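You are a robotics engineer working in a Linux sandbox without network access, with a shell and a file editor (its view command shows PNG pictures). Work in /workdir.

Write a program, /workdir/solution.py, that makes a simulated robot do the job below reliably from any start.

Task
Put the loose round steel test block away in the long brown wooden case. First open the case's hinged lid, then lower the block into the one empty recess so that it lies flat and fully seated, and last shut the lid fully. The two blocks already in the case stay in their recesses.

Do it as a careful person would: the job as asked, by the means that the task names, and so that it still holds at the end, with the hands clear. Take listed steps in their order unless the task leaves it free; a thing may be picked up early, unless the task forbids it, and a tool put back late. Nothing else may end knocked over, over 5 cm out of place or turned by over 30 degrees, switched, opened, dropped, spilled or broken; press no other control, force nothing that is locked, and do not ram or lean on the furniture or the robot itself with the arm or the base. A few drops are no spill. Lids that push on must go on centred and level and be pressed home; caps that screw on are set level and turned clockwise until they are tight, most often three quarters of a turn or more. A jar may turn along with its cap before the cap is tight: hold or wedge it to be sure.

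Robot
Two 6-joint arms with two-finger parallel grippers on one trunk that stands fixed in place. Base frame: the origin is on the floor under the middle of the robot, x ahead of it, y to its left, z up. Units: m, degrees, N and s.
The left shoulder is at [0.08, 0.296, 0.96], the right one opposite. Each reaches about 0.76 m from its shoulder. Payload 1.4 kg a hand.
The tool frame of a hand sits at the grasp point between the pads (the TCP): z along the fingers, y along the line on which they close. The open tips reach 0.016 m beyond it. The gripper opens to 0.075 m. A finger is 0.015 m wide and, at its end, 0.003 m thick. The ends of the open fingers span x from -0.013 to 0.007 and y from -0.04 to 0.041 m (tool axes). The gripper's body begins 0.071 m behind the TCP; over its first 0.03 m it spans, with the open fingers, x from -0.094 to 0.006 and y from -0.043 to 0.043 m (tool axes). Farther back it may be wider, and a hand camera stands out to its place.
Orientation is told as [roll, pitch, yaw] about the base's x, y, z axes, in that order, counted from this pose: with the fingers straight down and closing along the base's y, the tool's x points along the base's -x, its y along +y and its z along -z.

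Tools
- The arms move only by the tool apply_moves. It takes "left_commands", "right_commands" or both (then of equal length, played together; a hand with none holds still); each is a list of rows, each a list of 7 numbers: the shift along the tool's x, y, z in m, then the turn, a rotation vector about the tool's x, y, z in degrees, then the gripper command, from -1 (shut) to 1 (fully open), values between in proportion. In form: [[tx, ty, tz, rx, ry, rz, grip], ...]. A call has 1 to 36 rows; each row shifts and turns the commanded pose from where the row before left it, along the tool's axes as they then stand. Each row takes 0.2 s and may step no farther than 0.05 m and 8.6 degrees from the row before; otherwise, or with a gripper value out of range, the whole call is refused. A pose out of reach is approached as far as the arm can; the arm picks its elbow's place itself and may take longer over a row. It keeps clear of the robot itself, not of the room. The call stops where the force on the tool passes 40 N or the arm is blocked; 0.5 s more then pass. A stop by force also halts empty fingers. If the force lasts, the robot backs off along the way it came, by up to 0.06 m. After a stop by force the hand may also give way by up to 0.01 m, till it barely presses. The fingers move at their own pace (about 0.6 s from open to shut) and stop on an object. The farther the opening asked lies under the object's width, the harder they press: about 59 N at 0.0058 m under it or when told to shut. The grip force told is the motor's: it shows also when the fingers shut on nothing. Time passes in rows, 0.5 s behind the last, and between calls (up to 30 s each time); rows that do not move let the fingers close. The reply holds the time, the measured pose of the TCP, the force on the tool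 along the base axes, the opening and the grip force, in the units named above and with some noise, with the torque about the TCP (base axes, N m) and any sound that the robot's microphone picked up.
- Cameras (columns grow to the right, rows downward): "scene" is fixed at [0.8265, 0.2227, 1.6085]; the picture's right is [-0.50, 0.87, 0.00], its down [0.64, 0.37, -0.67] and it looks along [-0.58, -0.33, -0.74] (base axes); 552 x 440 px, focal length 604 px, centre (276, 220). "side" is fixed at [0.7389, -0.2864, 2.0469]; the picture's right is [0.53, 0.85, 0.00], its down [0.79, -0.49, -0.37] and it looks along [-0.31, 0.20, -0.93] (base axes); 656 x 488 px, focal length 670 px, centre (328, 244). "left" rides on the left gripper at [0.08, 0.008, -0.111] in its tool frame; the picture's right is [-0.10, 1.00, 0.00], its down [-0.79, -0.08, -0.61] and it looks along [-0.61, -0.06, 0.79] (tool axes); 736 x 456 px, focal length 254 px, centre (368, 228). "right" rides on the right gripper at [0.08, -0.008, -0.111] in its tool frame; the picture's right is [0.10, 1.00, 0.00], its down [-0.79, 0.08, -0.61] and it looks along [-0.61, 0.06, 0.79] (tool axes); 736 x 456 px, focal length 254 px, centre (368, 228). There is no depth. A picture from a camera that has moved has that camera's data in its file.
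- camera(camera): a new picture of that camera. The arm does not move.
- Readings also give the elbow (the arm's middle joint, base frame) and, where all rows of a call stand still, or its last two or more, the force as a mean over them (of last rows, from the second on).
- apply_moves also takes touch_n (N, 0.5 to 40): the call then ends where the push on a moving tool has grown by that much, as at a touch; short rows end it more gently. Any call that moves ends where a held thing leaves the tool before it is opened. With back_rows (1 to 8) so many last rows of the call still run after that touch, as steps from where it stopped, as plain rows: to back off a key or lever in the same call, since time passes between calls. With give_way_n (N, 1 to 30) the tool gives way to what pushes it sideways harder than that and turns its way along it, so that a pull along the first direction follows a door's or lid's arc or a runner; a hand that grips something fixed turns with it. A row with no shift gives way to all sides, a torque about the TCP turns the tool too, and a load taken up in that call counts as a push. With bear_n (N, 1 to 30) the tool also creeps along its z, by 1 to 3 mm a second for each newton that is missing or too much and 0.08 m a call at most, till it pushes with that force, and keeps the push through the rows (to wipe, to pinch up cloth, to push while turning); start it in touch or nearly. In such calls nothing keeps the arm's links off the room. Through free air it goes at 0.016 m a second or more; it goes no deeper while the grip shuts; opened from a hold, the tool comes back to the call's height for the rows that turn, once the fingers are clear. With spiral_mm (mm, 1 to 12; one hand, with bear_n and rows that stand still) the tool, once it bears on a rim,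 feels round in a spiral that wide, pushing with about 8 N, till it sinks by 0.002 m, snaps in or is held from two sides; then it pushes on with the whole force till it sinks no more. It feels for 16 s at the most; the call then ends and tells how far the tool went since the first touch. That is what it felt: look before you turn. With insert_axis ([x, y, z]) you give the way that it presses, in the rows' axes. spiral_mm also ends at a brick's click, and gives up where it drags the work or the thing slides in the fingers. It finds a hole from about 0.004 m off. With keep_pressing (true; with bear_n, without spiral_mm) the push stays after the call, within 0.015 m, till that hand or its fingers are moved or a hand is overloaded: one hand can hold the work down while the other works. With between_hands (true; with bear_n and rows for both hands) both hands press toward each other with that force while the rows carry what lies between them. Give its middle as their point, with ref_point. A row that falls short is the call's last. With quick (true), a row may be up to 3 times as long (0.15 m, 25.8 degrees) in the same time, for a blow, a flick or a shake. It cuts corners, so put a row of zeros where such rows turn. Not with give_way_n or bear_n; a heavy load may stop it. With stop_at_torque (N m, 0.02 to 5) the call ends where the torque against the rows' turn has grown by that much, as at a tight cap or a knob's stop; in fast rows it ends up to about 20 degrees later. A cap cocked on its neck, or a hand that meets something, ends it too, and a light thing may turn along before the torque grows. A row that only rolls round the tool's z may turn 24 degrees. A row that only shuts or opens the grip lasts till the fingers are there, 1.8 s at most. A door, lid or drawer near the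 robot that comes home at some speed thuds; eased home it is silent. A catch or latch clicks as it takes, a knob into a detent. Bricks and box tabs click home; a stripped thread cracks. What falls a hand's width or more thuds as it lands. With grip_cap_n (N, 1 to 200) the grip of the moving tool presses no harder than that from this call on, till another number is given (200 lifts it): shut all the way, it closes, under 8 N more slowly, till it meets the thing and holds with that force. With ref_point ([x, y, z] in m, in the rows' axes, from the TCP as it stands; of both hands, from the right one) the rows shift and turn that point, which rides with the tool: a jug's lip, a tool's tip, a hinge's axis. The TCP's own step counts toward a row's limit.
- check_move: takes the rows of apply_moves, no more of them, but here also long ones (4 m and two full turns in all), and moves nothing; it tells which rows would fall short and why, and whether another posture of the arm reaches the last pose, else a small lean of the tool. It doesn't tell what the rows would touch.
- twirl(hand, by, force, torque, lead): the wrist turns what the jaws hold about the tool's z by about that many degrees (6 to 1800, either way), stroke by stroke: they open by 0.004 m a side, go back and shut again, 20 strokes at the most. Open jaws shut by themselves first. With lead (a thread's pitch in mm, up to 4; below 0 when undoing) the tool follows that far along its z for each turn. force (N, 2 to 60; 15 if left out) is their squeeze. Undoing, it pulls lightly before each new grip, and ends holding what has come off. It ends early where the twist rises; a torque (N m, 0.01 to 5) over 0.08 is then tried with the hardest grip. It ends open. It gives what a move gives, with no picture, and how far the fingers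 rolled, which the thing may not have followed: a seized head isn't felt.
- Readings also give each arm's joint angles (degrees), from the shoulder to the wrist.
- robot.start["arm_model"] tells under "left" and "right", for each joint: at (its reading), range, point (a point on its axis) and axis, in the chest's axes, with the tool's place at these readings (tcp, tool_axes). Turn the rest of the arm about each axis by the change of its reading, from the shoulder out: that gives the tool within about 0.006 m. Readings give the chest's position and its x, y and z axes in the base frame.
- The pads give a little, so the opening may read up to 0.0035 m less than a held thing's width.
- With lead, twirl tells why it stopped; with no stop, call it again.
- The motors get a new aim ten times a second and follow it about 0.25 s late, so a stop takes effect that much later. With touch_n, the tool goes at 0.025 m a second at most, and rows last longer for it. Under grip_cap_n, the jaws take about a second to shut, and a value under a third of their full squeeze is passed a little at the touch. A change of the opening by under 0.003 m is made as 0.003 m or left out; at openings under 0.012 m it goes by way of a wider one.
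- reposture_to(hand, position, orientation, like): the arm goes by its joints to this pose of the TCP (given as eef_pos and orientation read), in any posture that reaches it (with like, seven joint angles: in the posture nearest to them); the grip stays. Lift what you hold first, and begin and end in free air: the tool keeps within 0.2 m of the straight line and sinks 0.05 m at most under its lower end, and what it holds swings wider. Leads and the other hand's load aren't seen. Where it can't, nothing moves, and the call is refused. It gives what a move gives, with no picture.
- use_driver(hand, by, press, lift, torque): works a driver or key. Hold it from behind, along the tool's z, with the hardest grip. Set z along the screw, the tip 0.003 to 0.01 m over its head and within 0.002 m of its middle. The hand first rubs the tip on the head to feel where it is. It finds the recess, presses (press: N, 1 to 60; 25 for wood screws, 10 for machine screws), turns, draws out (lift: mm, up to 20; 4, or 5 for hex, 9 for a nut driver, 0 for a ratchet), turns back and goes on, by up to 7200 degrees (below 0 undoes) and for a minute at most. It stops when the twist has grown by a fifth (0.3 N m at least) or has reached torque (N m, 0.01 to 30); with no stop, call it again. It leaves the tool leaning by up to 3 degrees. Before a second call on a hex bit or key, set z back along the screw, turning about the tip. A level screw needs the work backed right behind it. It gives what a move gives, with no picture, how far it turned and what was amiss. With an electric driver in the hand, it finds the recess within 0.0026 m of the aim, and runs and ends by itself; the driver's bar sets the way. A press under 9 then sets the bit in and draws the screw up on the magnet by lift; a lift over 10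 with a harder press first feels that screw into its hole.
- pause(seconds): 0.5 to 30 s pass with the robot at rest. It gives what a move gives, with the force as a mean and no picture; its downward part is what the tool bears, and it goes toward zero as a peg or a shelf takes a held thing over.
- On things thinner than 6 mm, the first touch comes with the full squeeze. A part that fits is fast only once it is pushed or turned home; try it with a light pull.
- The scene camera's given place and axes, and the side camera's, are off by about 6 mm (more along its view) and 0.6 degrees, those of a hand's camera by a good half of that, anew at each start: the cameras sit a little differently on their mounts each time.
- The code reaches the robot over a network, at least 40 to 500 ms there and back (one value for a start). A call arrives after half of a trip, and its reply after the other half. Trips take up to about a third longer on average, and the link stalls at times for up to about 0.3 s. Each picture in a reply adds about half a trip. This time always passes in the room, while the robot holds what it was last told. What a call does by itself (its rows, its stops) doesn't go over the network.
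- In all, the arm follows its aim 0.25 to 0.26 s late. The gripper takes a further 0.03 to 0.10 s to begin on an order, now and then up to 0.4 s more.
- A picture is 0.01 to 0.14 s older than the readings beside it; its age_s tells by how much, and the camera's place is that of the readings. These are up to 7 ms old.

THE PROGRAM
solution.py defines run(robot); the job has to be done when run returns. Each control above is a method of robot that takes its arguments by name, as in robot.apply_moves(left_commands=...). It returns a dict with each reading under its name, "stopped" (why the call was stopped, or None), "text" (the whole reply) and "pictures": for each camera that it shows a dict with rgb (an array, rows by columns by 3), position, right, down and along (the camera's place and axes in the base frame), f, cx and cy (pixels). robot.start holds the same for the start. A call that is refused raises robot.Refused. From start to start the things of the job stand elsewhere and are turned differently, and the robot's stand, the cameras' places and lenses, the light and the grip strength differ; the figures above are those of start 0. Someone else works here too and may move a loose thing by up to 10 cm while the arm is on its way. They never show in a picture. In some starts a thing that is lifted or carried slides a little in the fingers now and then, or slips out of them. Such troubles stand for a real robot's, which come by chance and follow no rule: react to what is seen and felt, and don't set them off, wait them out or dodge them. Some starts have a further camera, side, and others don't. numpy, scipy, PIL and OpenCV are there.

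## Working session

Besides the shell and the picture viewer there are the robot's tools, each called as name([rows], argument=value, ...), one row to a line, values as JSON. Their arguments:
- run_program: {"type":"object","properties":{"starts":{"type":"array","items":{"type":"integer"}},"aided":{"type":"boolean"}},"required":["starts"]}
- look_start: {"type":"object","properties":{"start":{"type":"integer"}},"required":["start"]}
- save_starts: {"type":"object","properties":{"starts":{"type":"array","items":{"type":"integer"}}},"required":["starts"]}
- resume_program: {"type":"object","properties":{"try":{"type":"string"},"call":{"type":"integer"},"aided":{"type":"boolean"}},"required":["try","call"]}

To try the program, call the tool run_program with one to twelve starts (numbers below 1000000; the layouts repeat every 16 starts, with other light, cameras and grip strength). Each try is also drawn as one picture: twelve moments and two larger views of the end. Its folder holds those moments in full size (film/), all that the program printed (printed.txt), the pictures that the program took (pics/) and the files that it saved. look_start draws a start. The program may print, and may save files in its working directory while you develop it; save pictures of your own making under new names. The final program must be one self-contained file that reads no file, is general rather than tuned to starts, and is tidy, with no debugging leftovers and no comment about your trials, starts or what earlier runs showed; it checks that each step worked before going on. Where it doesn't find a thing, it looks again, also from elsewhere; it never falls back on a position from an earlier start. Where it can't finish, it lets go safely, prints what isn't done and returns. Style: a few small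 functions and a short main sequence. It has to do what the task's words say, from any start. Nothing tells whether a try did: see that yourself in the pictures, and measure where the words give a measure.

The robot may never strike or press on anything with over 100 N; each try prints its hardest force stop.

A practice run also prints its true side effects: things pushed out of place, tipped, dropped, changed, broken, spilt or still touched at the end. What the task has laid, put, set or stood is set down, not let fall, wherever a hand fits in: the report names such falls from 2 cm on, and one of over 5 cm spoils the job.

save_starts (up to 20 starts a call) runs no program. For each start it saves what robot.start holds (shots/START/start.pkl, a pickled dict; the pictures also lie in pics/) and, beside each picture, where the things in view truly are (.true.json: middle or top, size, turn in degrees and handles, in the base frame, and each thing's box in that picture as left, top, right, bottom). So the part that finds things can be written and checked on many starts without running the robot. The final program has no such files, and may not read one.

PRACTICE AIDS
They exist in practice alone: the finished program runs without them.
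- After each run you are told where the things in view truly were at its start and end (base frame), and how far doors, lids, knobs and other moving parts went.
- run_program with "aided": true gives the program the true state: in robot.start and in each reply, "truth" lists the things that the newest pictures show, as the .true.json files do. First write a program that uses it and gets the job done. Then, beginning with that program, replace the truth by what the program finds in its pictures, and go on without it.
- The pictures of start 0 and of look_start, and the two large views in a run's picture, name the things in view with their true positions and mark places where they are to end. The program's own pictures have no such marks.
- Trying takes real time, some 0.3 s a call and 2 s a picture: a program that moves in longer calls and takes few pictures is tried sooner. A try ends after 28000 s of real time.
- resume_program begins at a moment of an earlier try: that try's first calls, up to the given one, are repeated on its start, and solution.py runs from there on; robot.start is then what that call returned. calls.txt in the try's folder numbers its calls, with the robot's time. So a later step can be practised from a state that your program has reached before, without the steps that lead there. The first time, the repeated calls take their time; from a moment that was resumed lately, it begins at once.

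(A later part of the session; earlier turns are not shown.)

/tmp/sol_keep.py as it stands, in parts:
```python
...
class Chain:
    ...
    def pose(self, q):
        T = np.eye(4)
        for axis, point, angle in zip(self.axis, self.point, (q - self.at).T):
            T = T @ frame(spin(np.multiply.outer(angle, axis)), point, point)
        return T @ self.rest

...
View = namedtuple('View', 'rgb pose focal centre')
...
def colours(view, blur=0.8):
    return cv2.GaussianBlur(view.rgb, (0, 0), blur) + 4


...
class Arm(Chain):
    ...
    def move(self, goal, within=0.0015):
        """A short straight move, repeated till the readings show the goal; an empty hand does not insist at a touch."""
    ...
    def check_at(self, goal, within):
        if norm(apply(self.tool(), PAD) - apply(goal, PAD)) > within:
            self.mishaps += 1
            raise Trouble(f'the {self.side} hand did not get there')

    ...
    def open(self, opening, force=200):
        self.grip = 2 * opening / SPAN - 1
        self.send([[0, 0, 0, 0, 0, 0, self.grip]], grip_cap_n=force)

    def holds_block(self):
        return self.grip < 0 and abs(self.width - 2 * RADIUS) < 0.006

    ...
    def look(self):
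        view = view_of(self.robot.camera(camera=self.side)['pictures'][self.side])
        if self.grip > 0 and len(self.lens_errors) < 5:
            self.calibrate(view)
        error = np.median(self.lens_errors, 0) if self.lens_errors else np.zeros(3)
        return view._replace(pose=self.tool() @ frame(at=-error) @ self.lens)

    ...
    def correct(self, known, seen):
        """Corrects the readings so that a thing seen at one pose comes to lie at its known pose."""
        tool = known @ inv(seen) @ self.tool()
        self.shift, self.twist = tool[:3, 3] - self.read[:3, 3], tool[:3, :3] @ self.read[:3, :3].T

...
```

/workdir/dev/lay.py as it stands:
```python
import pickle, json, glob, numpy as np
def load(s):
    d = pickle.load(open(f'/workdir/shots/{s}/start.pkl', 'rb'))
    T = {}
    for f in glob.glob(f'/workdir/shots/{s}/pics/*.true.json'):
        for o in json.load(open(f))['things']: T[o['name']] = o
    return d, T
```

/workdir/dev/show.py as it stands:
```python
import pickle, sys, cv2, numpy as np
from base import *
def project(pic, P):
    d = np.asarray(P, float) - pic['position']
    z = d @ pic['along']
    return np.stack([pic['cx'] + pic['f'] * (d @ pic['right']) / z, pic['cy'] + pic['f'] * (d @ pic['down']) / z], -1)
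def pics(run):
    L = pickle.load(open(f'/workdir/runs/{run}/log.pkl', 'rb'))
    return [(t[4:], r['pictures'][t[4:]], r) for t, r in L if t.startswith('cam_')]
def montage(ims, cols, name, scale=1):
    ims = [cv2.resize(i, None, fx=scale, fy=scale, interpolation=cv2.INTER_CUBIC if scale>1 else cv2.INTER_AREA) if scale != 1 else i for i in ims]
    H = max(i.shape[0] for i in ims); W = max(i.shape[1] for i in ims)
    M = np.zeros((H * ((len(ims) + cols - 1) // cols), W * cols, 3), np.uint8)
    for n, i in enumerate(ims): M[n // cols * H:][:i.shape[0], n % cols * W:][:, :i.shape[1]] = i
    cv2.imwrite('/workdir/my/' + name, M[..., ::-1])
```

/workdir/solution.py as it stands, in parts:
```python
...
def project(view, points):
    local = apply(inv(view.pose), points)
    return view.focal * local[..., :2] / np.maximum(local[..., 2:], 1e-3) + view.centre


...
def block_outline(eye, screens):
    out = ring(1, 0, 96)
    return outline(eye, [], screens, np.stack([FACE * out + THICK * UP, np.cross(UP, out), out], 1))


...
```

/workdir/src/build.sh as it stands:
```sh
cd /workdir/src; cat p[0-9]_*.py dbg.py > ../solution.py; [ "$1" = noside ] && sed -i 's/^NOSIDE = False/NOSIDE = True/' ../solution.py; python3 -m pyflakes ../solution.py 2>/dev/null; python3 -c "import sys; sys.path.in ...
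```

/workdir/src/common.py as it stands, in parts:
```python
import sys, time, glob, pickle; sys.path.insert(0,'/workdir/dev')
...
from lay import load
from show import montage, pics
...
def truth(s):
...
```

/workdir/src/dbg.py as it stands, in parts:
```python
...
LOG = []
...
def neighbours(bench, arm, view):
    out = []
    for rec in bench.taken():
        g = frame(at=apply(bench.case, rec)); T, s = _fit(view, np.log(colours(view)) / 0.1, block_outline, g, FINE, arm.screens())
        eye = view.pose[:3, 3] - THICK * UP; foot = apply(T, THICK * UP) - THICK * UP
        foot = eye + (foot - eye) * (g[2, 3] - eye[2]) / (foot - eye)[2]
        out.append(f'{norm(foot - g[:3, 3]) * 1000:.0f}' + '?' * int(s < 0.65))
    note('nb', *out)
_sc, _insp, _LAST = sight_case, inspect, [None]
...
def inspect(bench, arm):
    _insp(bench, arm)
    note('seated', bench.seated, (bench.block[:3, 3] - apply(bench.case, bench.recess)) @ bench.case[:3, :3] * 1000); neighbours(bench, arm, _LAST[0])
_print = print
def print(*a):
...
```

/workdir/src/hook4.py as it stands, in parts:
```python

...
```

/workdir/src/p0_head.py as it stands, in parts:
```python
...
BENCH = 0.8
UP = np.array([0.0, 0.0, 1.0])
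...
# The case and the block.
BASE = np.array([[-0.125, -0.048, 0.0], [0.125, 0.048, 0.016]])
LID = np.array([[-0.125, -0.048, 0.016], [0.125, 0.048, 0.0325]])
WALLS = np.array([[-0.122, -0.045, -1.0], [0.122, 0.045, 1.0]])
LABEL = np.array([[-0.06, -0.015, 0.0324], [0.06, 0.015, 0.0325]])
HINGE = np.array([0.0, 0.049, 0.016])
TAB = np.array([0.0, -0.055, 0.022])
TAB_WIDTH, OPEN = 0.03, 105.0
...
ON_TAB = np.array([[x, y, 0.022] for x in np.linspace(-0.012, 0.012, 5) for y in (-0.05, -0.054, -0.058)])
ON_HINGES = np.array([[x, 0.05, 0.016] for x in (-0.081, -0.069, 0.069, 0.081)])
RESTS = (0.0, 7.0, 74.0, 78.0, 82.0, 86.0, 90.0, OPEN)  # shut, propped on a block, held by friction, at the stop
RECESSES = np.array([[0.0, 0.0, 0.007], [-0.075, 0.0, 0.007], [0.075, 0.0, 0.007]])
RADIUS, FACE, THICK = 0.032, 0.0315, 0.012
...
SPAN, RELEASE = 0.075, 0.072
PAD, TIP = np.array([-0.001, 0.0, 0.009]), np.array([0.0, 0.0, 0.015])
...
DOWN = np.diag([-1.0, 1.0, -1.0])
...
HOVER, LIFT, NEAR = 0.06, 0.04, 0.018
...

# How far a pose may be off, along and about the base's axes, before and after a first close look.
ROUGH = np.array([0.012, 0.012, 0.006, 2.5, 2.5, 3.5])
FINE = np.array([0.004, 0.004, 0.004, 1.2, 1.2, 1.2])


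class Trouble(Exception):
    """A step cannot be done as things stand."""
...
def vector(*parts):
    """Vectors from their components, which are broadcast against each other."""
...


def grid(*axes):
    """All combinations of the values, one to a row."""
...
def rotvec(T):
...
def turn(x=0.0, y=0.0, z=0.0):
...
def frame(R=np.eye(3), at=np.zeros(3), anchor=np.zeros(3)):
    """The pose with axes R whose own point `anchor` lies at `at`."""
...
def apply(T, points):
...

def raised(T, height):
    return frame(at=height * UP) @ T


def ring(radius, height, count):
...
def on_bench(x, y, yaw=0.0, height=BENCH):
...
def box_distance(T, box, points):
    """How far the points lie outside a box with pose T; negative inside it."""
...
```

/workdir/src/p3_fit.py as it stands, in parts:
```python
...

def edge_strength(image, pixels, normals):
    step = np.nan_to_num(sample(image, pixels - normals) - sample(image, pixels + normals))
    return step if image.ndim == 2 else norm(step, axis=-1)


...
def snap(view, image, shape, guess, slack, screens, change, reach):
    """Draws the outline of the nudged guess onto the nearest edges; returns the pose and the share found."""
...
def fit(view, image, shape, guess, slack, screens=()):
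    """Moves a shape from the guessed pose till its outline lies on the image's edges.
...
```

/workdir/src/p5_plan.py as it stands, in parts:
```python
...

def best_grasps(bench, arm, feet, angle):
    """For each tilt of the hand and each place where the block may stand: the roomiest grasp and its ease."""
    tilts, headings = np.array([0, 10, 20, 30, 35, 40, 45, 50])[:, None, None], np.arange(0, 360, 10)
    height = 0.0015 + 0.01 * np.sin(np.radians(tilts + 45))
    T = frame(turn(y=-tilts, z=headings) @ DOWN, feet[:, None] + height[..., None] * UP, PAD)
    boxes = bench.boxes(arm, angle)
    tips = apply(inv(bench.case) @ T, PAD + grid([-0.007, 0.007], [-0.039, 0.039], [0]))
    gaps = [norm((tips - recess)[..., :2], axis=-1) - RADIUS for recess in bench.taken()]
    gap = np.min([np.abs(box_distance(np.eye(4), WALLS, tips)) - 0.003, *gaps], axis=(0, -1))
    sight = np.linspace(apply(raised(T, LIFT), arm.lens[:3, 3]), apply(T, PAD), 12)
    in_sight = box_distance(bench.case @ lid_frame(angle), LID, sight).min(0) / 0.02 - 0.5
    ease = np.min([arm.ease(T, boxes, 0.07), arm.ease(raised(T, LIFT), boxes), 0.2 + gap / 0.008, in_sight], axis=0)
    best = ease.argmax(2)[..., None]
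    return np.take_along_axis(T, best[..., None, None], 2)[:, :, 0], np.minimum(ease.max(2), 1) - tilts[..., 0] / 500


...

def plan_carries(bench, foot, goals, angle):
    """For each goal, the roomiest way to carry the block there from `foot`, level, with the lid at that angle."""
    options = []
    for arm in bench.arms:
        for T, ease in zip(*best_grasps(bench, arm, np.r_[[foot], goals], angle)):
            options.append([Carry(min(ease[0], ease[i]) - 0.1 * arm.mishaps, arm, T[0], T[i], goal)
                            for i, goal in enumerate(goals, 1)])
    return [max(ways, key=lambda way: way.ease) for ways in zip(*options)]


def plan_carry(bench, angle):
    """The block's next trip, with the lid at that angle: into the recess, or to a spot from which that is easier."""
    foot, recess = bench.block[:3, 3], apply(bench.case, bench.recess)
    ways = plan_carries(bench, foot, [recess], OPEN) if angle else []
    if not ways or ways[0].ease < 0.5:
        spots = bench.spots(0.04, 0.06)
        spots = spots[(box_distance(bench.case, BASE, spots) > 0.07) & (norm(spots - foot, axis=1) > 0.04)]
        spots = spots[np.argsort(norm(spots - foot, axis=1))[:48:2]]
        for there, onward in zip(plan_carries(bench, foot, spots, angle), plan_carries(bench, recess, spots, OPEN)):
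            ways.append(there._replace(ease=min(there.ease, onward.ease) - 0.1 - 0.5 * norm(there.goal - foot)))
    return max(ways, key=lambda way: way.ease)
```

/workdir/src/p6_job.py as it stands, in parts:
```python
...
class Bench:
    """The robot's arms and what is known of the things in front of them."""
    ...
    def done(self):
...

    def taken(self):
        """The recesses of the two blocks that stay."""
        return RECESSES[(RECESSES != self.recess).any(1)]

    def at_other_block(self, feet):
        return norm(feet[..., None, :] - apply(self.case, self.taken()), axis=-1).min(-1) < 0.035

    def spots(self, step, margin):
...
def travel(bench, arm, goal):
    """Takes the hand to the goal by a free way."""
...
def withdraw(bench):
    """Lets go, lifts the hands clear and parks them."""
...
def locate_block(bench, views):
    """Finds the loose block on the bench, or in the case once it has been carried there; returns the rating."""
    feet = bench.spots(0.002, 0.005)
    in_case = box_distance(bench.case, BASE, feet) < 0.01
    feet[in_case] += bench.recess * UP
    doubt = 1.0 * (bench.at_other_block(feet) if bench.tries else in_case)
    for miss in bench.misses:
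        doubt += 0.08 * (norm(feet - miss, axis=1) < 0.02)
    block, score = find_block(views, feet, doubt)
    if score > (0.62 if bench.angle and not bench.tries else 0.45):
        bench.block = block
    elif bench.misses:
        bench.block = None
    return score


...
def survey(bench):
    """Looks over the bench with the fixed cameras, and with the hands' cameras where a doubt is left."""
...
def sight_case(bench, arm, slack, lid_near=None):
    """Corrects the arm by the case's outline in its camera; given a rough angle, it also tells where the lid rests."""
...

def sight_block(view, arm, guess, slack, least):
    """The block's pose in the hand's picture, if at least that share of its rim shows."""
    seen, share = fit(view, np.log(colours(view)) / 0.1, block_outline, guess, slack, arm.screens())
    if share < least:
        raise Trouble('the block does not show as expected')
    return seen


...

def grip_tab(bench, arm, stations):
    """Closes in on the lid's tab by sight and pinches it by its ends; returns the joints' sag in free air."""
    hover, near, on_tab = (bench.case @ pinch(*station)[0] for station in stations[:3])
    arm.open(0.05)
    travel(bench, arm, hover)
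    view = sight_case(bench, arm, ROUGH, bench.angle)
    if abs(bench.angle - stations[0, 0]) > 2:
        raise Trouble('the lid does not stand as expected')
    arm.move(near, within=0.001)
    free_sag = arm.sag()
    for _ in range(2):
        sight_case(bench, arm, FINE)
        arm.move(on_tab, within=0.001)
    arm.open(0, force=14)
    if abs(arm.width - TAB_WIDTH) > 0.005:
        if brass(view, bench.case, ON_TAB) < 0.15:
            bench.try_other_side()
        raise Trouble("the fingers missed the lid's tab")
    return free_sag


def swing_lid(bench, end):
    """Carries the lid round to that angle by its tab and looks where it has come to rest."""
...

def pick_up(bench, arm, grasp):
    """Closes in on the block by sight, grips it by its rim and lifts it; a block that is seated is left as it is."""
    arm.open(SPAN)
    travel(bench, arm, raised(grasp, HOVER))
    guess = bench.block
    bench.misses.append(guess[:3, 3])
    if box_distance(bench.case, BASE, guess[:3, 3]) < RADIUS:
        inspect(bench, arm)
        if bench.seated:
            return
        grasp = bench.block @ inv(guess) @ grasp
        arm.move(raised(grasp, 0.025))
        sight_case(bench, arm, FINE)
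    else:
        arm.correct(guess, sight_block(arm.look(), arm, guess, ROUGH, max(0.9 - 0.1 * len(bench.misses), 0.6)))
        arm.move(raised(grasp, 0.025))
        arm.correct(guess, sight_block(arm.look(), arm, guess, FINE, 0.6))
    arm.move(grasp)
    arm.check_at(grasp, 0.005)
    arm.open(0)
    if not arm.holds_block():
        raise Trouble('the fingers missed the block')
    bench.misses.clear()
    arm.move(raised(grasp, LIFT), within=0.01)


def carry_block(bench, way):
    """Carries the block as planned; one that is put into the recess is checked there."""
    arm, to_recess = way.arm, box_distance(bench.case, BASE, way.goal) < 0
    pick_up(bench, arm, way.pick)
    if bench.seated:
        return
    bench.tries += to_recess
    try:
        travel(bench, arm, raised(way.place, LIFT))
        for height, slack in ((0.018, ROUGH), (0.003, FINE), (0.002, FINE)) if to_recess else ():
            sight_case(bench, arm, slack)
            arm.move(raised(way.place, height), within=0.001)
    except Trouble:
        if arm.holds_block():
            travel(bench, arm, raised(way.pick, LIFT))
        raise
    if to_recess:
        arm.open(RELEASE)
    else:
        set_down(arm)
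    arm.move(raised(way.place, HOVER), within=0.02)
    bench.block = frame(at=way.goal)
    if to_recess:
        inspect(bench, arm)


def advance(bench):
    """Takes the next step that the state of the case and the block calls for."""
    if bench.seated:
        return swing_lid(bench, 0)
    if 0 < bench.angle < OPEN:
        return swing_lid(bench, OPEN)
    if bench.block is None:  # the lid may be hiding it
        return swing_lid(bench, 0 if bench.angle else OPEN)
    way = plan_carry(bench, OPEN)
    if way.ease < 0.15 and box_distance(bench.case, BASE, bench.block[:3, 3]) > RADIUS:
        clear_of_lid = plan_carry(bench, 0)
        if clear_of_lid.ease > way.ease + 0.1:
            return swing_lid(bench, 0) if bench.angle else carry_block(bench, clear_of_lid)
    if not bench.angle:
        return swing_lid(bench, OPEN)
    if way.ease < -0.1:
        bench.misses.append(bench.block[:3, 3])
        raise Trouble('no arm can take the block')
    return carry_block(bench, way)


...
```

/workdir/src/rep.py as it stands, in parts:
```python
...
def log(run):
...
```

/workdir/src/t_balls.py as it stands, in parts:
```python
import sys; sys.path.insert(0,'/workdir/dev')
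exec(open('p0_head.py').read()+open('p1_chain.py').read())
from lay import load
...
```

```bash
cd /workdir/src; python3 - <<'EOF'
import re
def sub(f, a, b):
    s = open(f).read(); assert s.count(a) == 1, (f, a, s.count(a)); open(f, 'w').write(s.replace(a, b))

sub('p0_head.py', '''def raised(T, height):
    return frame(at=height * UP) @ T
''', '''def raised(T, height, up=UP):
    return frame(at=height * up) @ T
''')

sub('p5_plan.py', '''def best_grasps(bench, arm, feet, angle):
    """For each tilt of the hand and each place where the block may stand: the roomiest grasp and its ease."""
''', '''def best_grasps(bench, arm, blocks, angle):
    """For each tilt of the hand and each pose of the block: the roomiest grasp and its ease."""
''')
sub('p5_plan.py', '''    T = frame(turn(y=-tilts, z=headings) @ DOWN, feet[:, None] + height[..., None] * UP, PAD)
    boxes = bench.boxes(arm, angle)
    tips = apply(inv(bench.case) @ T, PAD + grid([-0.007, 0.007], [-0.039, 0.039], [0]))
    gaps = [norm((tips - recess)[..., :2], axis=-1) - RADIUS for recess in bench.taken()]
    gap = np.min([np.abs(box_distance(np.eye(4), WALLS, tips)) - 0.003, *gaps], axis=(0, -1))
''', '''    T = blocks[:, None] @ frame(turn(y=-tilts, z=headings) @ DOWN, height[..., None] * UP, PAD)
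    boxes, pads = bench.boxes(arm, angle), apply(T, PAD + grid([-0.007, 0.007], [-0.039, 0.039], [0]))
    gap = bench.clearance(pads - (TIP - PAD)).min(-1)
''')
sub('p5_plan.py', '''def plan_carries(bench, foot, goals, angle):
    """For each goal, the roomiest way to carry the block there from `foot`, level, with the lid at that angle."""
    options = []
    for arm in bench.arms:
        for T, ease in zip(*best_grasps(bench, arm, np.r_[[foot], goals], angle)):
''', '''def plan_carries(bench, block, goals, angle):
    """For each goal, the roomiest way to lay the block level there from the given pose, with the lid at that angle."""
    options = []
    for arm in bench.arms:
        for T, ease in zip(*best_grasps(bench, arm, np.array([block, *(frame(at=goal) for goal in goals)]), angle)):
''')
sub('p5_plan.py', '''    foot, recess = bench.block[:3, 3], apply(bench.case, bench.recess)
    ways = plan_carries(bench, foot, [recess], OPEN) if angle else []
''', '''    foot, recess = bench.block[:3, 3], apply(bench.case, bench.recess)
    ways = plan_carries(bench, bench.block, [recess], OPEN) if angle else []
''')
sub('p5_plan.py', '''        for there, onward in zip(plan_carries(bench, foot, spots, angle), plan_carries(bench, recess, spots, OPEN)):
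''', '''        onwards = plan_carries(bench, frame(at=recess), spots, OPEN)
        for there, onward in zip(plan_carries(bench, bench.block, spots, angle), onwards):
''')

f = 'p6_job.py'
sub(f, '''    def taken(self):
        """The recesses of the two blocks that stay."""
        return RECESSES[(RECESSES != self.recess).any(1)]

    def at_other_block(self, feet):
        return norm(feet[..., None, :] - apply(self.case, self.taken()), axis=-1).min(-1) < 0.035
''', '''    def block_at_case(self):
        return box_distance(self.case, BASE, self.block[:3, 3]) < RADIUS

    def beside_others(self, points):
        """How far the points lie beside the two blocks that stay, seen from above."""
        others = apply(self.case, RECESSES[(RECESSES != self.recess).any(1)])
        return norm((points[..., None, :] - others)[..., :2], axis=-1).min(-1) - RADIUS

    def clearance(self, points):
        """How far the points lie beside or over the case's walls and the blocks that stay."""
        wall, height = np.abs(box_distance(self.case, WALLS, points)) - WALL, points[..., 2] - BENCH
        return np.minimum(np.maximum(wall, height - RIM), np.maximum(self.beside_others(points), height - FLOOR - THICK))

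    def ground(self, points):
        """The height of what lies under the points: a block that stays, the bench, a wall or the case's floor."""
        out = box_distance(self.case, WALLS, points)
        parts = [self.beside_others(points) < 0, out > WALL, out > -WALL]
        return BENCH + np.select(parts, [FLOOR + THICK, 0, RIM], FLOOR)
''')
sub(f, '''    in_case = box_distance(bench.case, BASE, feet) < 0.01
    feet[in_case] += bench.recess * UP
    doubt = 1.0 * (bench.at_other_block(feet) if bench.tries else in_case)
''', '''    if bench.tries:
        feet[:, 2], doubt = bench.ground(feet), 0.3 * (bench.beside_others(feet) < 0.003)
    else:
        doubt = 1.0 * (box_distance(bench.case, BASE, feet) < 0.01)
''')
s = open(f).read()
a, b = s.index('def sight_block('), s.index('def grip_tab(')
s = s[:a] + '''def sight_block(bench, arm, slack, least):
    """Corrects the arm by the block's rim in its camera, of which at least that share has to show."""
    view = arm.look()
    seen, share = fit(view, shading(view), block_outline, bench.block, slack, arm.screens())
    if share < least:
        raise Trouble('the block does not show as expected')
    arm.correct(bench.block, seen)


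def resting_poses(bench, feet):
    """How the block can lie at those places: on or against what stands there, or flat on the case's floor."""
    under = np.concatenate([ring(radius, 0, 24) for radius in np.linspace(0.002, 0.03, 8)])
    tilts = turn(*grid(*[np.linspace(-30, 30, 25)] * 2).T)
    heights = (bench.ground(feet[:, None] + under)[:, None] - tilts[:, 2] @ under.T).max(-1)
    inside = feet[box_distance(bench.case, WALLS, feet) < WALL - RADIUS]
    return np.r_[frame(tilts[heights.argmin(1)], vector(*feet.T[:2], heights.min(1))), on_bench(*inside.T[:2], 0, BENCH + FLOOR)]


def inspect(bench, arm):
    """Measures how the block lies in or at the case, and whether it is seated."""
    view, recess = sight_case(bench, arm, ROUGH), apply(bench.case, bench.recess)
    image, screens = shading(view), arm.screens()
    poses = resting_poses(bench, bench.block[:3, 3] + grid(*[np.linspace(-0.024, 0.024, 13)] * 2, [0]))
    fits = [snap(view, image, block_outline, pose, RESTING, screens, np.zeros(6), 5) for pose in poses]
    block, share = max(fits, key=lambda item: item[1])
    if share < 0.6 or bench.clearance(block[:3, 3]) < -THICK / 2:
        raise Trouble('the loose block does not show as expected')
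    bench.block, bench.seated = block, norm(block[:3, 3] - recess) < min(0.003 + 0.001 * bench.tries, 0.008)


def examine(bench):
    """Holds a hand over a block that lies in or at the case, and inspects it."""
    way, = plan_carries(bench, raised(bench.block, 0.02), [apply(bench.case, bench.recess)], OPEN)
    way.arm.open(SPAN)
    travel(bench, way.arm, raised(way.pick, LIFT))
    inspect(bench, way.arm)
    withdraw(bench)


''' + s[b:]
a, b = s.index('def pick_up('), s.index("    bench.tries += to_recess")
s = s[:a] + '''def pick_up(bench, arm, grasp):
    """Closes in on the block by sight, grips it by its rim and lifts it."""
    arm.open(SPAN)
    travel(bench, arm, raised(grasp, HOVER))
    for height, slack, least in ((0.025, ROUGH, max(0.9 - 0.1 * len(bench.misses), 0.6)), (0, FINE, 0.6)):
        if bench.block_at_case():
            sight_case(bench, arm, slack)
        else:
            sight_block(bench, arm, slack, least)
        arm.move(raised(grasp, height, bench.block[:3, 2]))
    arm.check_at(grasp, 0.005)
    arm.open(0)
    if not arm.holds_block():
        raise Trouble('the fingers missed the block')
    bench.misses.clear()
    arm.move(raised(grasp, LIFT), within=0.01)


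def put_down(bench, way):
    """Carries the held block to its goal and lets go; one that is put into the recess is checked there."""
    arm, to_recess = way.arm, box_distance(bench.case, BASE, way.goal) < 0
''' + s[b:]
a = s.index('def advance(')
s = s[:a] + '''def carry_block(bench):
    """Takes the block on its next trip, unless a close look shows it seated."""
    bench.misses.append(bench.block[:3, 3])
    if bench.block_at_case():
        examine(bench)
        if bench.seated:
            return
    way = plan_carry(bench, bench.angle)
    if way.ease + 0.1 * way.arm.mishaps < -0.1:
        raise Trouble('no arm can take the block')
    pick_up(bench, way.arm, way.pick)
    put_down(bench, way)


def lid_wanted(bench):
    """The lid's angle that the next step calls for."""
    if bench.seated:
        return 0
    if 0 < bench.angle < OPEN:
        return OPEN
    if bench.block is None:  # the lid may be hiding it
        return 0 if bench.angle else OPEN
    ease = plan_carry(bench, OPEN).ease
    in_the_way = ease < 0.15 and not bench.block_at_case() and plan_carry(bench, 0).ease > ease + 0.1
    return 0 if in_the_way else OPEN


def run(robot):
    bench = Bench(robot)
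    for _ in range(24):
        try:
            withdraw(bench)
            survey(bench)
            if bench.done():
                return
            angle = lid_wanted(bench)
            if angle == bench.angle:
                carry_block(bench)
            else:
                swing_lid(bench, angle)
        except (Trouble, robot.Refused) as trouble:
            print('Trying again:', trouble)
    with suppress(Trouble, robot.Refused):
        withdraw(bench)
    if not bench.done():
        print('Not done:', 'shutting the lid' if bench.seated else 'seating the block and shutting the lid on it')
'''
open(f, 'w').write(s)
sub('p3_fit.py', '''def edge_strength(''', '''def shading(view):
    return np.log(colours(view)) / 0.1


def edge_strength(''')
sub('p0_head.py', '''BASE = np.array([[-0.125, -0.048, 0.0], [0.125, 0.048, 0.016]])
LID = np.array([[-0.125, -0.048, 0.016], [0.125, 0.048, 0.0325]])
WALLS = np.array([[-0.122, -0.045, -1.0], [0.122, 0.045, 1.0]])
''', '''FLOOR, RIM, WALL = 0.007, 0.016, 0.003  # heights inside the case, and half a wall's thickness
BASE = np.array([[-0.125, -0.048, 0.0], [0.125, 0.048, RIM]])
LID = np.array([[-0.125, -0.048, RIM], [0.125, 0.048, 0.0325]])
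WALLS = np.array([[-0.122, -0.045, -1.0], [0.122, 0.045, 1.0]])
''')
sub('p0_head.py', 'HINGE = np.array([0.0, 0.049, 0.016])', 'HINGE = np.array([0.0, 0.049, RIM])')
sub('p0_head.py', '[[x, 0.05, 0.016] for', '[[x, 0.05, RIM] for')
sub('p0_head.py', 'RECESSES = np.array([[0.0, 0.0, 0.007], [-0.075, 0.0, 0.007], [0.075, 0.0, 0.007]])', 'RECESSES = np.array([[x, 0.0, FLOOR] for x in (0.0, -0.075, 0.075)])')
sub('p0_head.py', '''# How far a pose may be off, along and about the base's axes, before and after a first close look.
''', '''# How far a pose may be off, along and about the base's axes: before and after a first close look, and a resting pose.
''')
sub('p0_head.py', '''FINE = np.array([0.004, 0.004, 0.004, 1.2, 1.2, 1.2])
''', '''FINE = np.array([0.004, 0.004, 0.004, 1.2, 1.2, 1.2])
RESTING = np.array([0.003, 0.003, 0.0003, 0.4, 0.4, 0.4])
''')
EOF
cat p[0-9]_*.py > /tmp/new.py; python3 unused.py /tmp/new.py; python3 -m pyflakes /tmp/new.py; cat t_carry.py | head -30; cat t_insp_collect.py
```

```text
unused global run
129 2 1060
exec(open('common.py').read())
class R: pass
for s in map(int,sys.argv[1:]):
    d,case,b,tester=truth(s); t=time.time(); r=R(); r.start=d
    W=Bench(r); W.case,W.tester,W.block,W.angle=case,tester,frame(at=b),OPEN
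    c=plan_carry(W,OPEN); t=time.time()-t
    a=c.arm; e1=plan_route(a,raised(c.pick,HOVER),W.boxes(a,OPEN))[1] if 0 else 0
    a.read=a.home; e1=plan_route(a,raised(c.pick,HOVER),W.boxes(a,OPEN))[1]
    a.read=raised(c.pick,LIFT); ro,e2=plan_route(a,raised(c.place,LIFT),W.boxes(a,OPEN))
    print(s,a.side,round(c.ease,2),'goal',c.goal*1000,'tilt',round(np.degrees(np.arccos(-c.pick[2,2]))),'routes %.2f %.2f|%.2f %.2f %.2f'%(e1.min(),e1[-1],e2[0],e2.min(),e2[-1]),'top %.0f'%((apply(ro,PAD)[:,2].max()-.8115)*1000),round(t,1))
exec(open('common.py').read())
from rep import U
import os
D=[]
for run in [r for r in sorted(glob.glob('/workdir/runs/*_start*')) if os.path.exists(r+'/log.pkl') and int(r.split('/')[-1][:3])>=24]:
    L=U(open(run+'/log.pkl','rb')).load(); n=-1; cf=None
    for i,(k,r) in enumerate(L):
        if k.startswith('cam_'): n+=1; pic=r['pictures'][k[4:]]; cf=None
        if k=='fit' and r['kind']=='case': cf=r
        if k=='fit' and r['kind']=='block' and cf is not None:
            nt=[x for kk,x in L[i:i+2] if kk=='note' and x.startswith('seated')]
            D.append(dict(name=f'{run[14:]}#{n}',rgb=pic['rgb'],view=r['view'],case=cf['guess'],guess=r['guess'],T=r['T'],share=r['share'],screens=r['screens'],note=nt[0] if nt else ''))
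pickle.dump(D,open('/workdir/my/insp.pkl','wb')); print(len(D))
python3.13: No module named pyflakes
```

```bash
cd /workdir/src; python3 - <<'EOF'
def sub(f, a, b):
    s = open(f).read(); assert s.count(a) == 1, (f, a, s.count(a)); open(f, 'w').write(s.replace(a, b))
f='p6_job.py'
sub(f,'''        wall, height = np.abs(box_distance(self.case, WALLS, points)) - WALL, points[..., 2] - BENCH
        return np.minimum(np.maximum(wall, height - RIM), np.maximum(self.beside_others(points), height - FLOOR - THICK))
''','''        height = points[..., 2] - BENCH
        walls = np.maximum(np.abs(box_distance(self.case, WALLS, points)) - WALL, height - RIM)
        return np.minimum(walls, np.maximum(self.beside_others(points), height - FLOOR - THICK))
''')
sub(f,'''    inside = feet[box_distance(bench.case, WALLS, feet) < WALL - RADIUS]
    return np.r_[frame(tilts[heights.argmin(1)], vector(*feet.T[:2], heights.min(1))), on_bench(*inside.T[:2], 0, BENCH + FLOOR)]
''','''    lowest = frame(tilts[heights.argmin(1)], vector(*feet.T[:2], heights.min(1)))
    inside = feet[box_distance(bench.case, WALLS, feet) < WALL - RADIUS]
    return np.r_[lowest, frame(at=vector(*inside.T[:2], BENCH + FLOOR))]
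''')
EOF
cat p[0-9]_*.py > /tmp/new.py; python3 unused.py /tmp/new.py
cat > t_same.py <<'EOF'
exec(open('common.py').read())
import importlib.util
sp=importlib.util.spec_from_file_location('old','/workdir/src/bak/final1.py'); old=importlib.util.module_from_spec(sp); sp.loader.exec_module(old)
class R: pass
for s in range(16):
    d,case,b,tester=truth(s); r=R(); r.start=d; out=[]
    for B,pc in ((Bench,plan_carry),(old.Bench,old.plan_carry)):
        W=B(r); W.case,W.tester,W.block,W.angle=case,tester,frame(at=b),OPEN; t=time.time()
        out.append(pc(W,OPEN)); t=time.time()-t
    a,o=out; print(s,a.arm.side,o.arm.side,'%.2f %.2f'%(a.ease,o.ease),np.abs(a.pick-o.pick).max().round(3),np.abs(a.place-o.place).max().round(3),'%.1fs'%t)
EOF
python3 t_same.py
```

```text
unused global run
120 0 1062
0 right right 0.91 0.92 0.064 0.143 0.2s
1 right right 0.91 0.91 0.0 0.0 0.2s
2 left left 0.62 0.62 0.0 0.0 0.2s
3 right right 0.91 0.92 0.064 0.168 0.2s
4 left left 0.91 0.91 0.0 0.0 0.2s
5 left left 0.91 0.91 0.0 0.0 0.2s
6 right right 0.91 0.91 0.0 0.0 0.2s
7 right right 0.83 0.83 0.0 0.143 0.2s
8 right right 0.91 0.91 0.0 0.0 0.2s
9 right right 0.57 0.57 0.0 0.0 0.2s
10 right right 0.91 0.91 0.0 0.0 0.2s
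11 right left 0.91 0.92 0.158 0.766 0.2s
12 right right 0.91 0.91 0.0 0.0 0.2s
13 left left 0.51 0.51 0.0 0.524 6.1s
14 left left 0.91 0.92 0.064 0.158 0.2s
15 right right 0.91 0.92 0.064 0.158 0.2s
```

```bash
cd /workdir/src; cat > t_insp2.py <<'EOF'
exec(open('common.py').read())
from multiprocessing import Pool
cv2.setNumThreads(1)
D=pickle.load(open('/workdir/my/insp.pkl','rb')); d0=load(0)[0]
bench=Bench(type('R',(),{'start':d0})); bench.tester=truth(0)[3]
def job(d):
    global sight_case
    view=View(np.float32(d['rgb']),*d['view'][1:]); bench.case,bench.block=d['case'],d['guess']; bench.tries=1
    sight_case=lambda *a: view
    arm=type('A',(),{'screens':staticmethod(lambda:d['screens'])})
    eye=view.pose[:3,3]-THICK*UP; foot=apply(d['T'],THICK*UP)-THICK*UP
    if foot[2]<d['guess'][2,3]+.004: foot=eye+(foot-eye)*(d['guess'][2,3]-eye[2])/(foot-eye)[2]
    try: inspect(bench,arm)
    except Trouble: return d['name'],None
    T=bench.block
    o,n=(apply(inv(d['case']),p)*1000-[0,0,7] for p in (foot,T[:3,3]))
    s=snap(view,shading(view),block_outline,T,RESTING,d['screens'],np.zeros(6),5)[1]
    ways=''
    return d['name'],o,d['share'],n,s,np.degrees(np.arccos(T[2,2])),bench.seated
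t=time.time()
with Pool(2) as p: R=p.map(job,D)
print('t each',(time.time()-t)*2/len(D))
for r in R:
    if r[1] is None: print(r[0],'REJECT')
    else: print(r[0],'old',r[1],'%.2f'%r[2],'new',r[3],'%.2f tilt %.0f'%(r[4],r[5]),'S' if r[6] else '')
EOF
python3 t_insp2.py | sed 's/_start/_/; s/  */ /g'
```

```text
t each 3.27767859714132
024_320#12 old [-0.7 0.4 0. ] 0.93 new [-0.7 0.3 0.1] 0.95 tilt 0 S
024_321#12 old [-0.1 -0.8 0. ] 0.87 new [-0.3 -1.4 0.1] 0.83 tilt 0 S
024_322#12 old [ 0.4 -1.3 0. ] 0.89 new [ 0.5 -1.3 0. ] 0.86 tilt 0 S
024_323#12 old [ 0.7 -0. 0. ] 0.86 new [ 0.6 0.1 -0. ] 0.86 tilt 0 S
024_326#15 old [0.2 0.6 0. ] 0.88 new [0.2 0.3 0. ] 0.87 tilt 0 S
024_327#13 old [-1.2 0.8 0. ] 0.95 new [-1.6 1.3 0. ] 0.90 tilt 0 S
024_328#12 old [1.8 1.3 0. ] 0.81 new [ 1.8 1.2 -0. ] 0.80 tilt 0 S
024_329#12 old [ 1.2 -0.9 0. ] 0.99 new [ 0.7 -0.5 0.1] 0.95 tilt 0 S
025_324#12 old [ 1.5 -0.8 0. ] 0.91 new [ 1.9 -1.3 0.1] 0.90 tilt 0 S
025_325#12 old [ 2.7 -3.2 0. ] 0.89 new [ 1.2 -1.5 -0.1] 0.85 tilt 0 S
025_330#19 old [-1. -5. 0.] 0.95 new [-1. -5. -0.] 0.95 tilt 0 
025_330#21 old [-1.5 -5.2 0. ] 0.92 new [-1.7 -5.5 0.1] 0.92 tilt 0 
025_330#25 old [1. 1. 0.] 0.88 new [0.8 0.8 0.1] 0.82 tilt 0 S
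025_331#12 old [ 3. -1.3 0. ] 0.83 new [ 3.5 -3.3 0.1] 0.85 tilt 0 
025_332#12 old [-0.5 4.9 0. ] 0.95 new [-0.5 4.7 0.1] 0.94 tilt 0 
025_333#16 old [ 0.9 -2. 0. ] 0.84 new [ 0.9 -2.1 -0. ] 0.89 tilt 0 S
025_334#12 old [ 2.4 -1.5 0. ] 0.98 new [ 2.4 -1.7 0. ] 0.97 tilt 0 S
025_335#15 old [-3. -0.1 0. ] 0.86 new [-3. -0.3 -0. ] 0.86 tilt 0 S
026_407#39 old [-0.5 0.5 0. ] 0.85 new [-0.4 0.5 0. ] 0.84 tilt 0 S
026_409#35 old [-1. -2.5 0. ] 0.92 new [-1.1 -2.5 0. ] 0.92 tilt 0 S
026_410#59 old [-0.6 -1.3 0. ] 0.89 new [-0.5 -1.6 0.1] 0.88 tilt 0 S
026_413#16 old [ 61.6 -20.6 14.8] 0.67 new [ 64. -16.4 12.1] 0.72 tilt 0 
026_413#22 REJECT
026_413#83 old [1.9 4.4 0. ] 0.82 new [1.9 3.8 0. ] 0.75 tilt 0 
026_413#86 old [1.6 4.2 0. ] 0.93 new [ 3. 5.7 -0.1] 0.89 tilt 0 
026_413#91 old [0.5 1.9 0. ] 0.82 new [0.1 2.3 0. ] 0.80 tilt 0 S
027_417#37 old [0.3 2.1 0. ] 0.92 new [-0.1 1.1 0.1] 0.89 tilt 0 S
027_422#26 old [1.6 0.6 0. ] 0.91 new [ 1.7 0.9 -0.1] 0.89 tilt 0 S
027_429#42 old [-0.2 -3.1 0. ] 0.96 new [-0.1 -3.3 0.1] 0.94 tilt 0 S
027_431#22 old [-1.8 -1.2 0. ] 0.83 new [-2. -1.2 0. ] 0.75 tilt 0 S
028_450#20 old [ 1.9 -2.5 0. ] 0.96 new [ 1.9 -2.6 -0. ] 0.91 tilt 0 S
028_451#14 old [ 1.2 -0.1 0. ] 0.88 new [ 1.4 -0.5 0.1] 0.88 tilt 0 S
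028_452#21 old [2. 1. 0.] 0.79 new [1.7 0.5 0. ] 0.88 tilt 0 S
028_454#18 old [ 0.5 -1.4 0. ] 0.78 new [-0.3 -2.4 0. ] 0.73 tilt 0 S
028_456#14 old [-2.1 -2.8 0. ] 0.79 new [-0.9 -1.3 -0.1] 0.74 tilt 0 S
028_459#14 old [ 1.8 -0.2 0. ] 0.82 new [ 2.3 -1.8 0.1] 0.84 tilt 0 S
029_465#13 old [-0.8 1.5 0. ] 0.90 new [-1. 1.4 0. ] 0.88 tilt 0 S
029_467#14 old [ 0.3 -0.3 0. ] 0.86 new [ 0.2 -0.6 0.1] 0.85 tilt 0 S
029_471#15 old [ 3.9 -1.9 0. ] 0.95 new [ 3.9 -1.9 0. ] 0.97 tilt 0 
029_471#17 old [ 2.3 -1.9 0. ] 0.91 new [ 2.1 -1.9 0.1] 0.96 tilt 0 S
029_473#13 old [-0.4 -1.6 0. ] 0.85 new [-0.4 -1.7 0. ] 0.85 tilt 0 S
029_479#13 old [-1. -1.7 0. ] 0.76 new [-1.1 -1.7 -0. ] 0.75 tilt 0 S
030_18#13 old [-0.2 -1.7 0. ] 0.84 new [ 0.5 -2.3 0.1] 0.77 tilt 0 S
030_482#13 old [-0.3 -1. 0. ] 0.83 new [-0. -2.3 0.1] 0.83 tilt 0 S
030_483#14 old [ 1.8 -0.6 0. ] 0.88 new [ 3.2 -1.6 0.1] 0.84 tilt 0 S
030_490#32 old [-1.7 -2. 0. ] 0.90 new [-2. -1.9 0. ] 0.90 tilt 0 S
030_492#17 old [ 0.1 -3.1 0. ] 0.85 new [ 0.1 -2.7 -0. ] 0.84 tilt 0 S
030_494#16 old [ 3. -0.2 0. ] 0.85 new [ 2.9 -0.3 0. ] 0.85 tilt 0 S
031_490#23 old [1.6 2.6 0. ] 0.83 new [1.8 2.7 0. ] 0.84 tilt 0 S
031_501#17 old [-0.1 -2.2 0. ] 0.96 new [ 0.3 -2.2 0. ] 0.97 tilt 0 S
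031_506#18 old [-0.6 -2.9 0. ] 0.92 new [ 0.7 -2.2 -0.1] 0.83 tilt 0 S
031_522#18 old [-2.1 -4.5 0. ] 0.92 new [-2.6 -4.2 0. ] 0.85 tilt 0 
031_522#20 old [-2.2 -4.4 0. ] 0.83 new [-2.6 -4.5 0.1] 0.80 tilt 0 
031_522#25 old [-1.2 1.1 0. ] 0.80 new [-1.7 0.6 0.1] 0.73 tilt 0 S
034_641#15 old [ -0.1 -34.5 0. ] 0.63 new [ 2.7 -39.2 8.8] 0.82 tilt 15 
034_641#20 old [-2.5 -1.6 0. ] 0.81 new [-2.1 -0. -0. ] 0.78 tilt 0 S
034_643#15 old [33.5 3.4 0. ] 0.65 new [37.4 2.8 9.7] 0.79 tilt 19 
034_643#20 old [ 1.9 -3.1 0. ] 0.86 new [ 3.2 -3.3 0.1] 0.80 tilt 0 
034_644#16 old [-11.3 -66.4 -0. ] 0.52 new [ -3.9 -56.3 5.6] 0.82 tilt 24 
034_644#22 old [ 43.5 -62.8 4.9] 0.59 new [ 43. -62.5 3.8] 0.86 tilt 19 
034_644#27 old [ 0.7 -2.9 0. ] 0.96 new [ 0.7 -3.1 0.1] 0.96 tilt 0 S
034_646#18 old [-20.3 -54. 2.2] 0.69 new [-33.6 -60. 4.1] 0.86 tilt 20 
034_646#22 old [-29.7 -79.7 -7. ] 0.70 new [-32.8 -59.9 4.5] 0.77 tilt 22 
034_646#27 old [ 7.1 5.6 11.7] 0.72 new [10.3 15.9 4.7] 0.81 tilt 9 
034_646#30 old [16.2 -4.4 0. ] 0.76 new [13. 15.7 5.1] 0.81 tilt 9 
034_646#36 old [17.5 -7.2 0. ] 0.77 new [12.2 16. 4.8] 0.79 tilt 9 
034_646#106 old [-88.9 -33.5 11.5] 0.69 new [-88.6 -21. 12.1] 0.68 tilt 0 
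034_648#72 old [ 60.6 -22.2 15. ] 0.66 new [ 71. -13.3 11.8] 0.82 tilt 0 
034_648#85 old [-88.1 -22.5 11.6] 0.65 new [-98.3 -4.3 12. ] 0.60 tilt 0 
034_652#19 old [-16.4 -25.1 0. ] 0.54 new [-14.6 -25.6 5.8] 0.89 tilt 11 
034_652#24 old [-2.1 0.5 0. ] 0.86 new [-1.6 2.5 -0. ] 0.82 tilt 0 S
```

```bash
cd /workdir/src; sed -i 's/bench.clearance(pads - (TIP - PAD)).min(-1)/bench.clearance(pads - 0.007 * UP).min(-1)/' p5_plan.py; python3 t_same.py
cat > t_insp3.py <<'EOF'
exec(open('common.py').read())
from multiprocessing import Pool
cv2.setNumThreads(1)
D=pickle.load(open('/workdir/my/insp.pkl','rb')); d0=load(0)[0]
bench=Bench(type('R',(),{'start':d0})); bench.tester=truth(0)[3]
SL=[np.array(s) for s in ([.003,.003,.0003,.4,.4,.4],[.003,.003,.0006,.8,.8,.4],[.003,.003,.001,.4,.4,.4],[.003,.003,.0003,1.2,1.2,.4],[.003,.003,.001,1.2,1.2,.4])]
def job(d):
    view=View(np.float32(d['rgb']),*d['view'][1:]); bench.case,bench.block=d['case'],d['guess']
    eye=view.pose[:3,3]-THICK*UP; foot=apply(d['T'],THICK*UP)-THICK*UP
    if foot[2]<d['guess'][2,3]+.004: foot=eye+(foot-eye)*(d['guess'][2,3]-eye[2])/(foot-eye)[2]
    o=apply(inv(d['case']),foot)*1000-[0,0,7]
    if norm(o)>8: return None
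    poses=resting_poses(bench,bench.block[:3,3]+grid(*[np.linspace(-0.012,0.012,7)]*2,[0])); im=shading(view); out=[]
    for sl in SL:
        T,s=max((snap(view,im,block_outline,p,sl,d['screens'],np.zeros(6),5) for p in poses),key=lambda f:f[1])
        n=apply(inv(d['case']),T[:3,3])*1000-[0,0,7]; out.append((norm(n-o),norm(n),s,norm(o)))
    return out
with Pool(2) as p: R=np.array([r for r in p.map(job,D) if r])
np.set_printoptions(precision=2)
for i,sl in enumerate(SL): print(sl*[1000,1000,1000,1,1,1],'diff',np.percentile(R[:,i,0],[50,75,90,100]),'off',R[:,i,1].mean().round(2),R[:,i,3].mean().round(2),'share',np.percentile(R[:,i,2],[0,10,50]))
EOF
python3 t_insp3.py
```

```text
0 right right 0.92 0.92 0.0 0.0 0.2s
1 right right 0.91 0.91 0.0 0.0 0.2s
2 left left 0.62 0.62 0.0 0.0 0.2s
3 right right 0.92 0.92 0.0 0.0 0.2s
4 left left 0.91 0.91 0.0 0.0 0.2s
5 left left 0.91 0.91 0.0 0.0 0.2s
6 right right 0.91 0.91 0.0 0.0 0.2s
7 right right 0.83 0.83 0.0 0.0 0.2s
8 right right 0.91 0.91 0.0 0.0 0.2s
9 right right 0.57 0.57 0.0 0.0 0.2s
10 right right 0.91 0.91 0.0 0.0 0.2s
11 left left 0.92 0.92 0.0 0.0 0.2s
12 right right 0.91 0.91 0.0 0.0 0.2s
13 left left 0.51 0.51 0.0 0.0 5.0s
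14 left left 0.92 0.92 0.0 0.0 0.2s
15 right right 0.92 0.92 0.0 0.0 0.2s
[3.  3.  0.3 0.4 0.4 0.4] diff [0.37 0.75 1.66 2.18] off 2.61 2.49 share [0.73 0.79 0.86]
[3.  3.  0.6 0.8 0.8 0.4] diff [0.41 0.67 1.75 2.43] off 2.64 2.49 share [0.75 0.78 0.86]
[3.  3.  1.  0.4 0.4 0.4] diff [0.8  1.09 1.96 2.46] off 2.77 2.49 share [0.75 0.79 0.86]
[3.  3.  0.3 1.2 1.2 0.4] diff [0.21 0.44 1.02 1.97] off 2.49 2.49 share [0.75 0.79 0.86]
[3.  3.  1.  1.2 1.2 0.4] diff [0.5  0.87 1.4  2.9 ] off 2.59 2.49 share [0.75 0.79 0.86]
```

```bash
cd /workdir/src; python3 - <<'EOF'
def sub(f, a, b):
    s = open(f).read(); assert s.count(a) == 1, (f, a, s.count(a)); open(f, 'w').write(s.replace(a, b))
sub('p0_head.py','RESTING = np.array([0.003, 0.003, 0.0003, 0.4, 0.4, 0.4])','RESTING = np.array([0.003, 0.003, 0.0003, 1.2, 1.2, 1.2])')
sub('dbg.py','for rec in bench.taken():','for rec in RECESSES[1:]:')
sub('dbg.py','''    _insp(bench, arm)
''','''    guess = bench.block; _insp(bench, arm); T, view, screens = bench.block, _LAST[0], arm.screens()
    E = block_outline(apply(inv(T), view.pose[:3, 3]), [apply(inv(T), p) for p in screens])
    LOG.append(('fit', dict(kind='block', share=snap(view, shading(view), block_outline, T, RESTING, screens, np.zeros(6), 5)[1], n=len(E), ang=None, px=project(view, apply(T, E[:, 0])), d=(T - guess)[:3, 3] * 1000, r=rotvec(T), T=T, guess=guess, view=tuple(view._replace(rgb=None)), screens=screens, slack=RESTING)))
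''')
open('hook4.py','w').write('''
_pd, _dropped = put_down, []
DROPS = {(569, -37): (0, -40), (492, -15): (40, 0), (582, 173): (0, -58), (602, -68): (-45, -25), (578, -47): (70, -10), (550, -14): (-20, -22), (576, 32): (-60, -52), (555, 15): (22, 0)}
def put_down(bench, way):
    if _dropped or box_distance(bench.case, BASE, way.goal) > 0: return _pd(bench, way)
    _dropped.append(1); arm = way.arm
    key = min(DROPS, key=lambda k: norm(bench.case[:2, 3] * 1000 - k)); off = np.r_[DROPS[key], 0] / 1000
    bench.tries += 1
    goal = frame(at=bench.case[:3, :3] @ off) @ raised(way.place, LIFT)
    travel(bench, arm, goal); sight_case(bench, arm, ROUGH); arm.move(goal)
    arm.open(SPAN); print('DROP', DROPS[key])
    raise Trouble('dropped')
''')
EOF
sh build.sh; cat hook4.py >> ../solution.py; python3 -c "import sys; sys.path.insert(0,'/workdir'); import solution"
```

```text
(no output)
```

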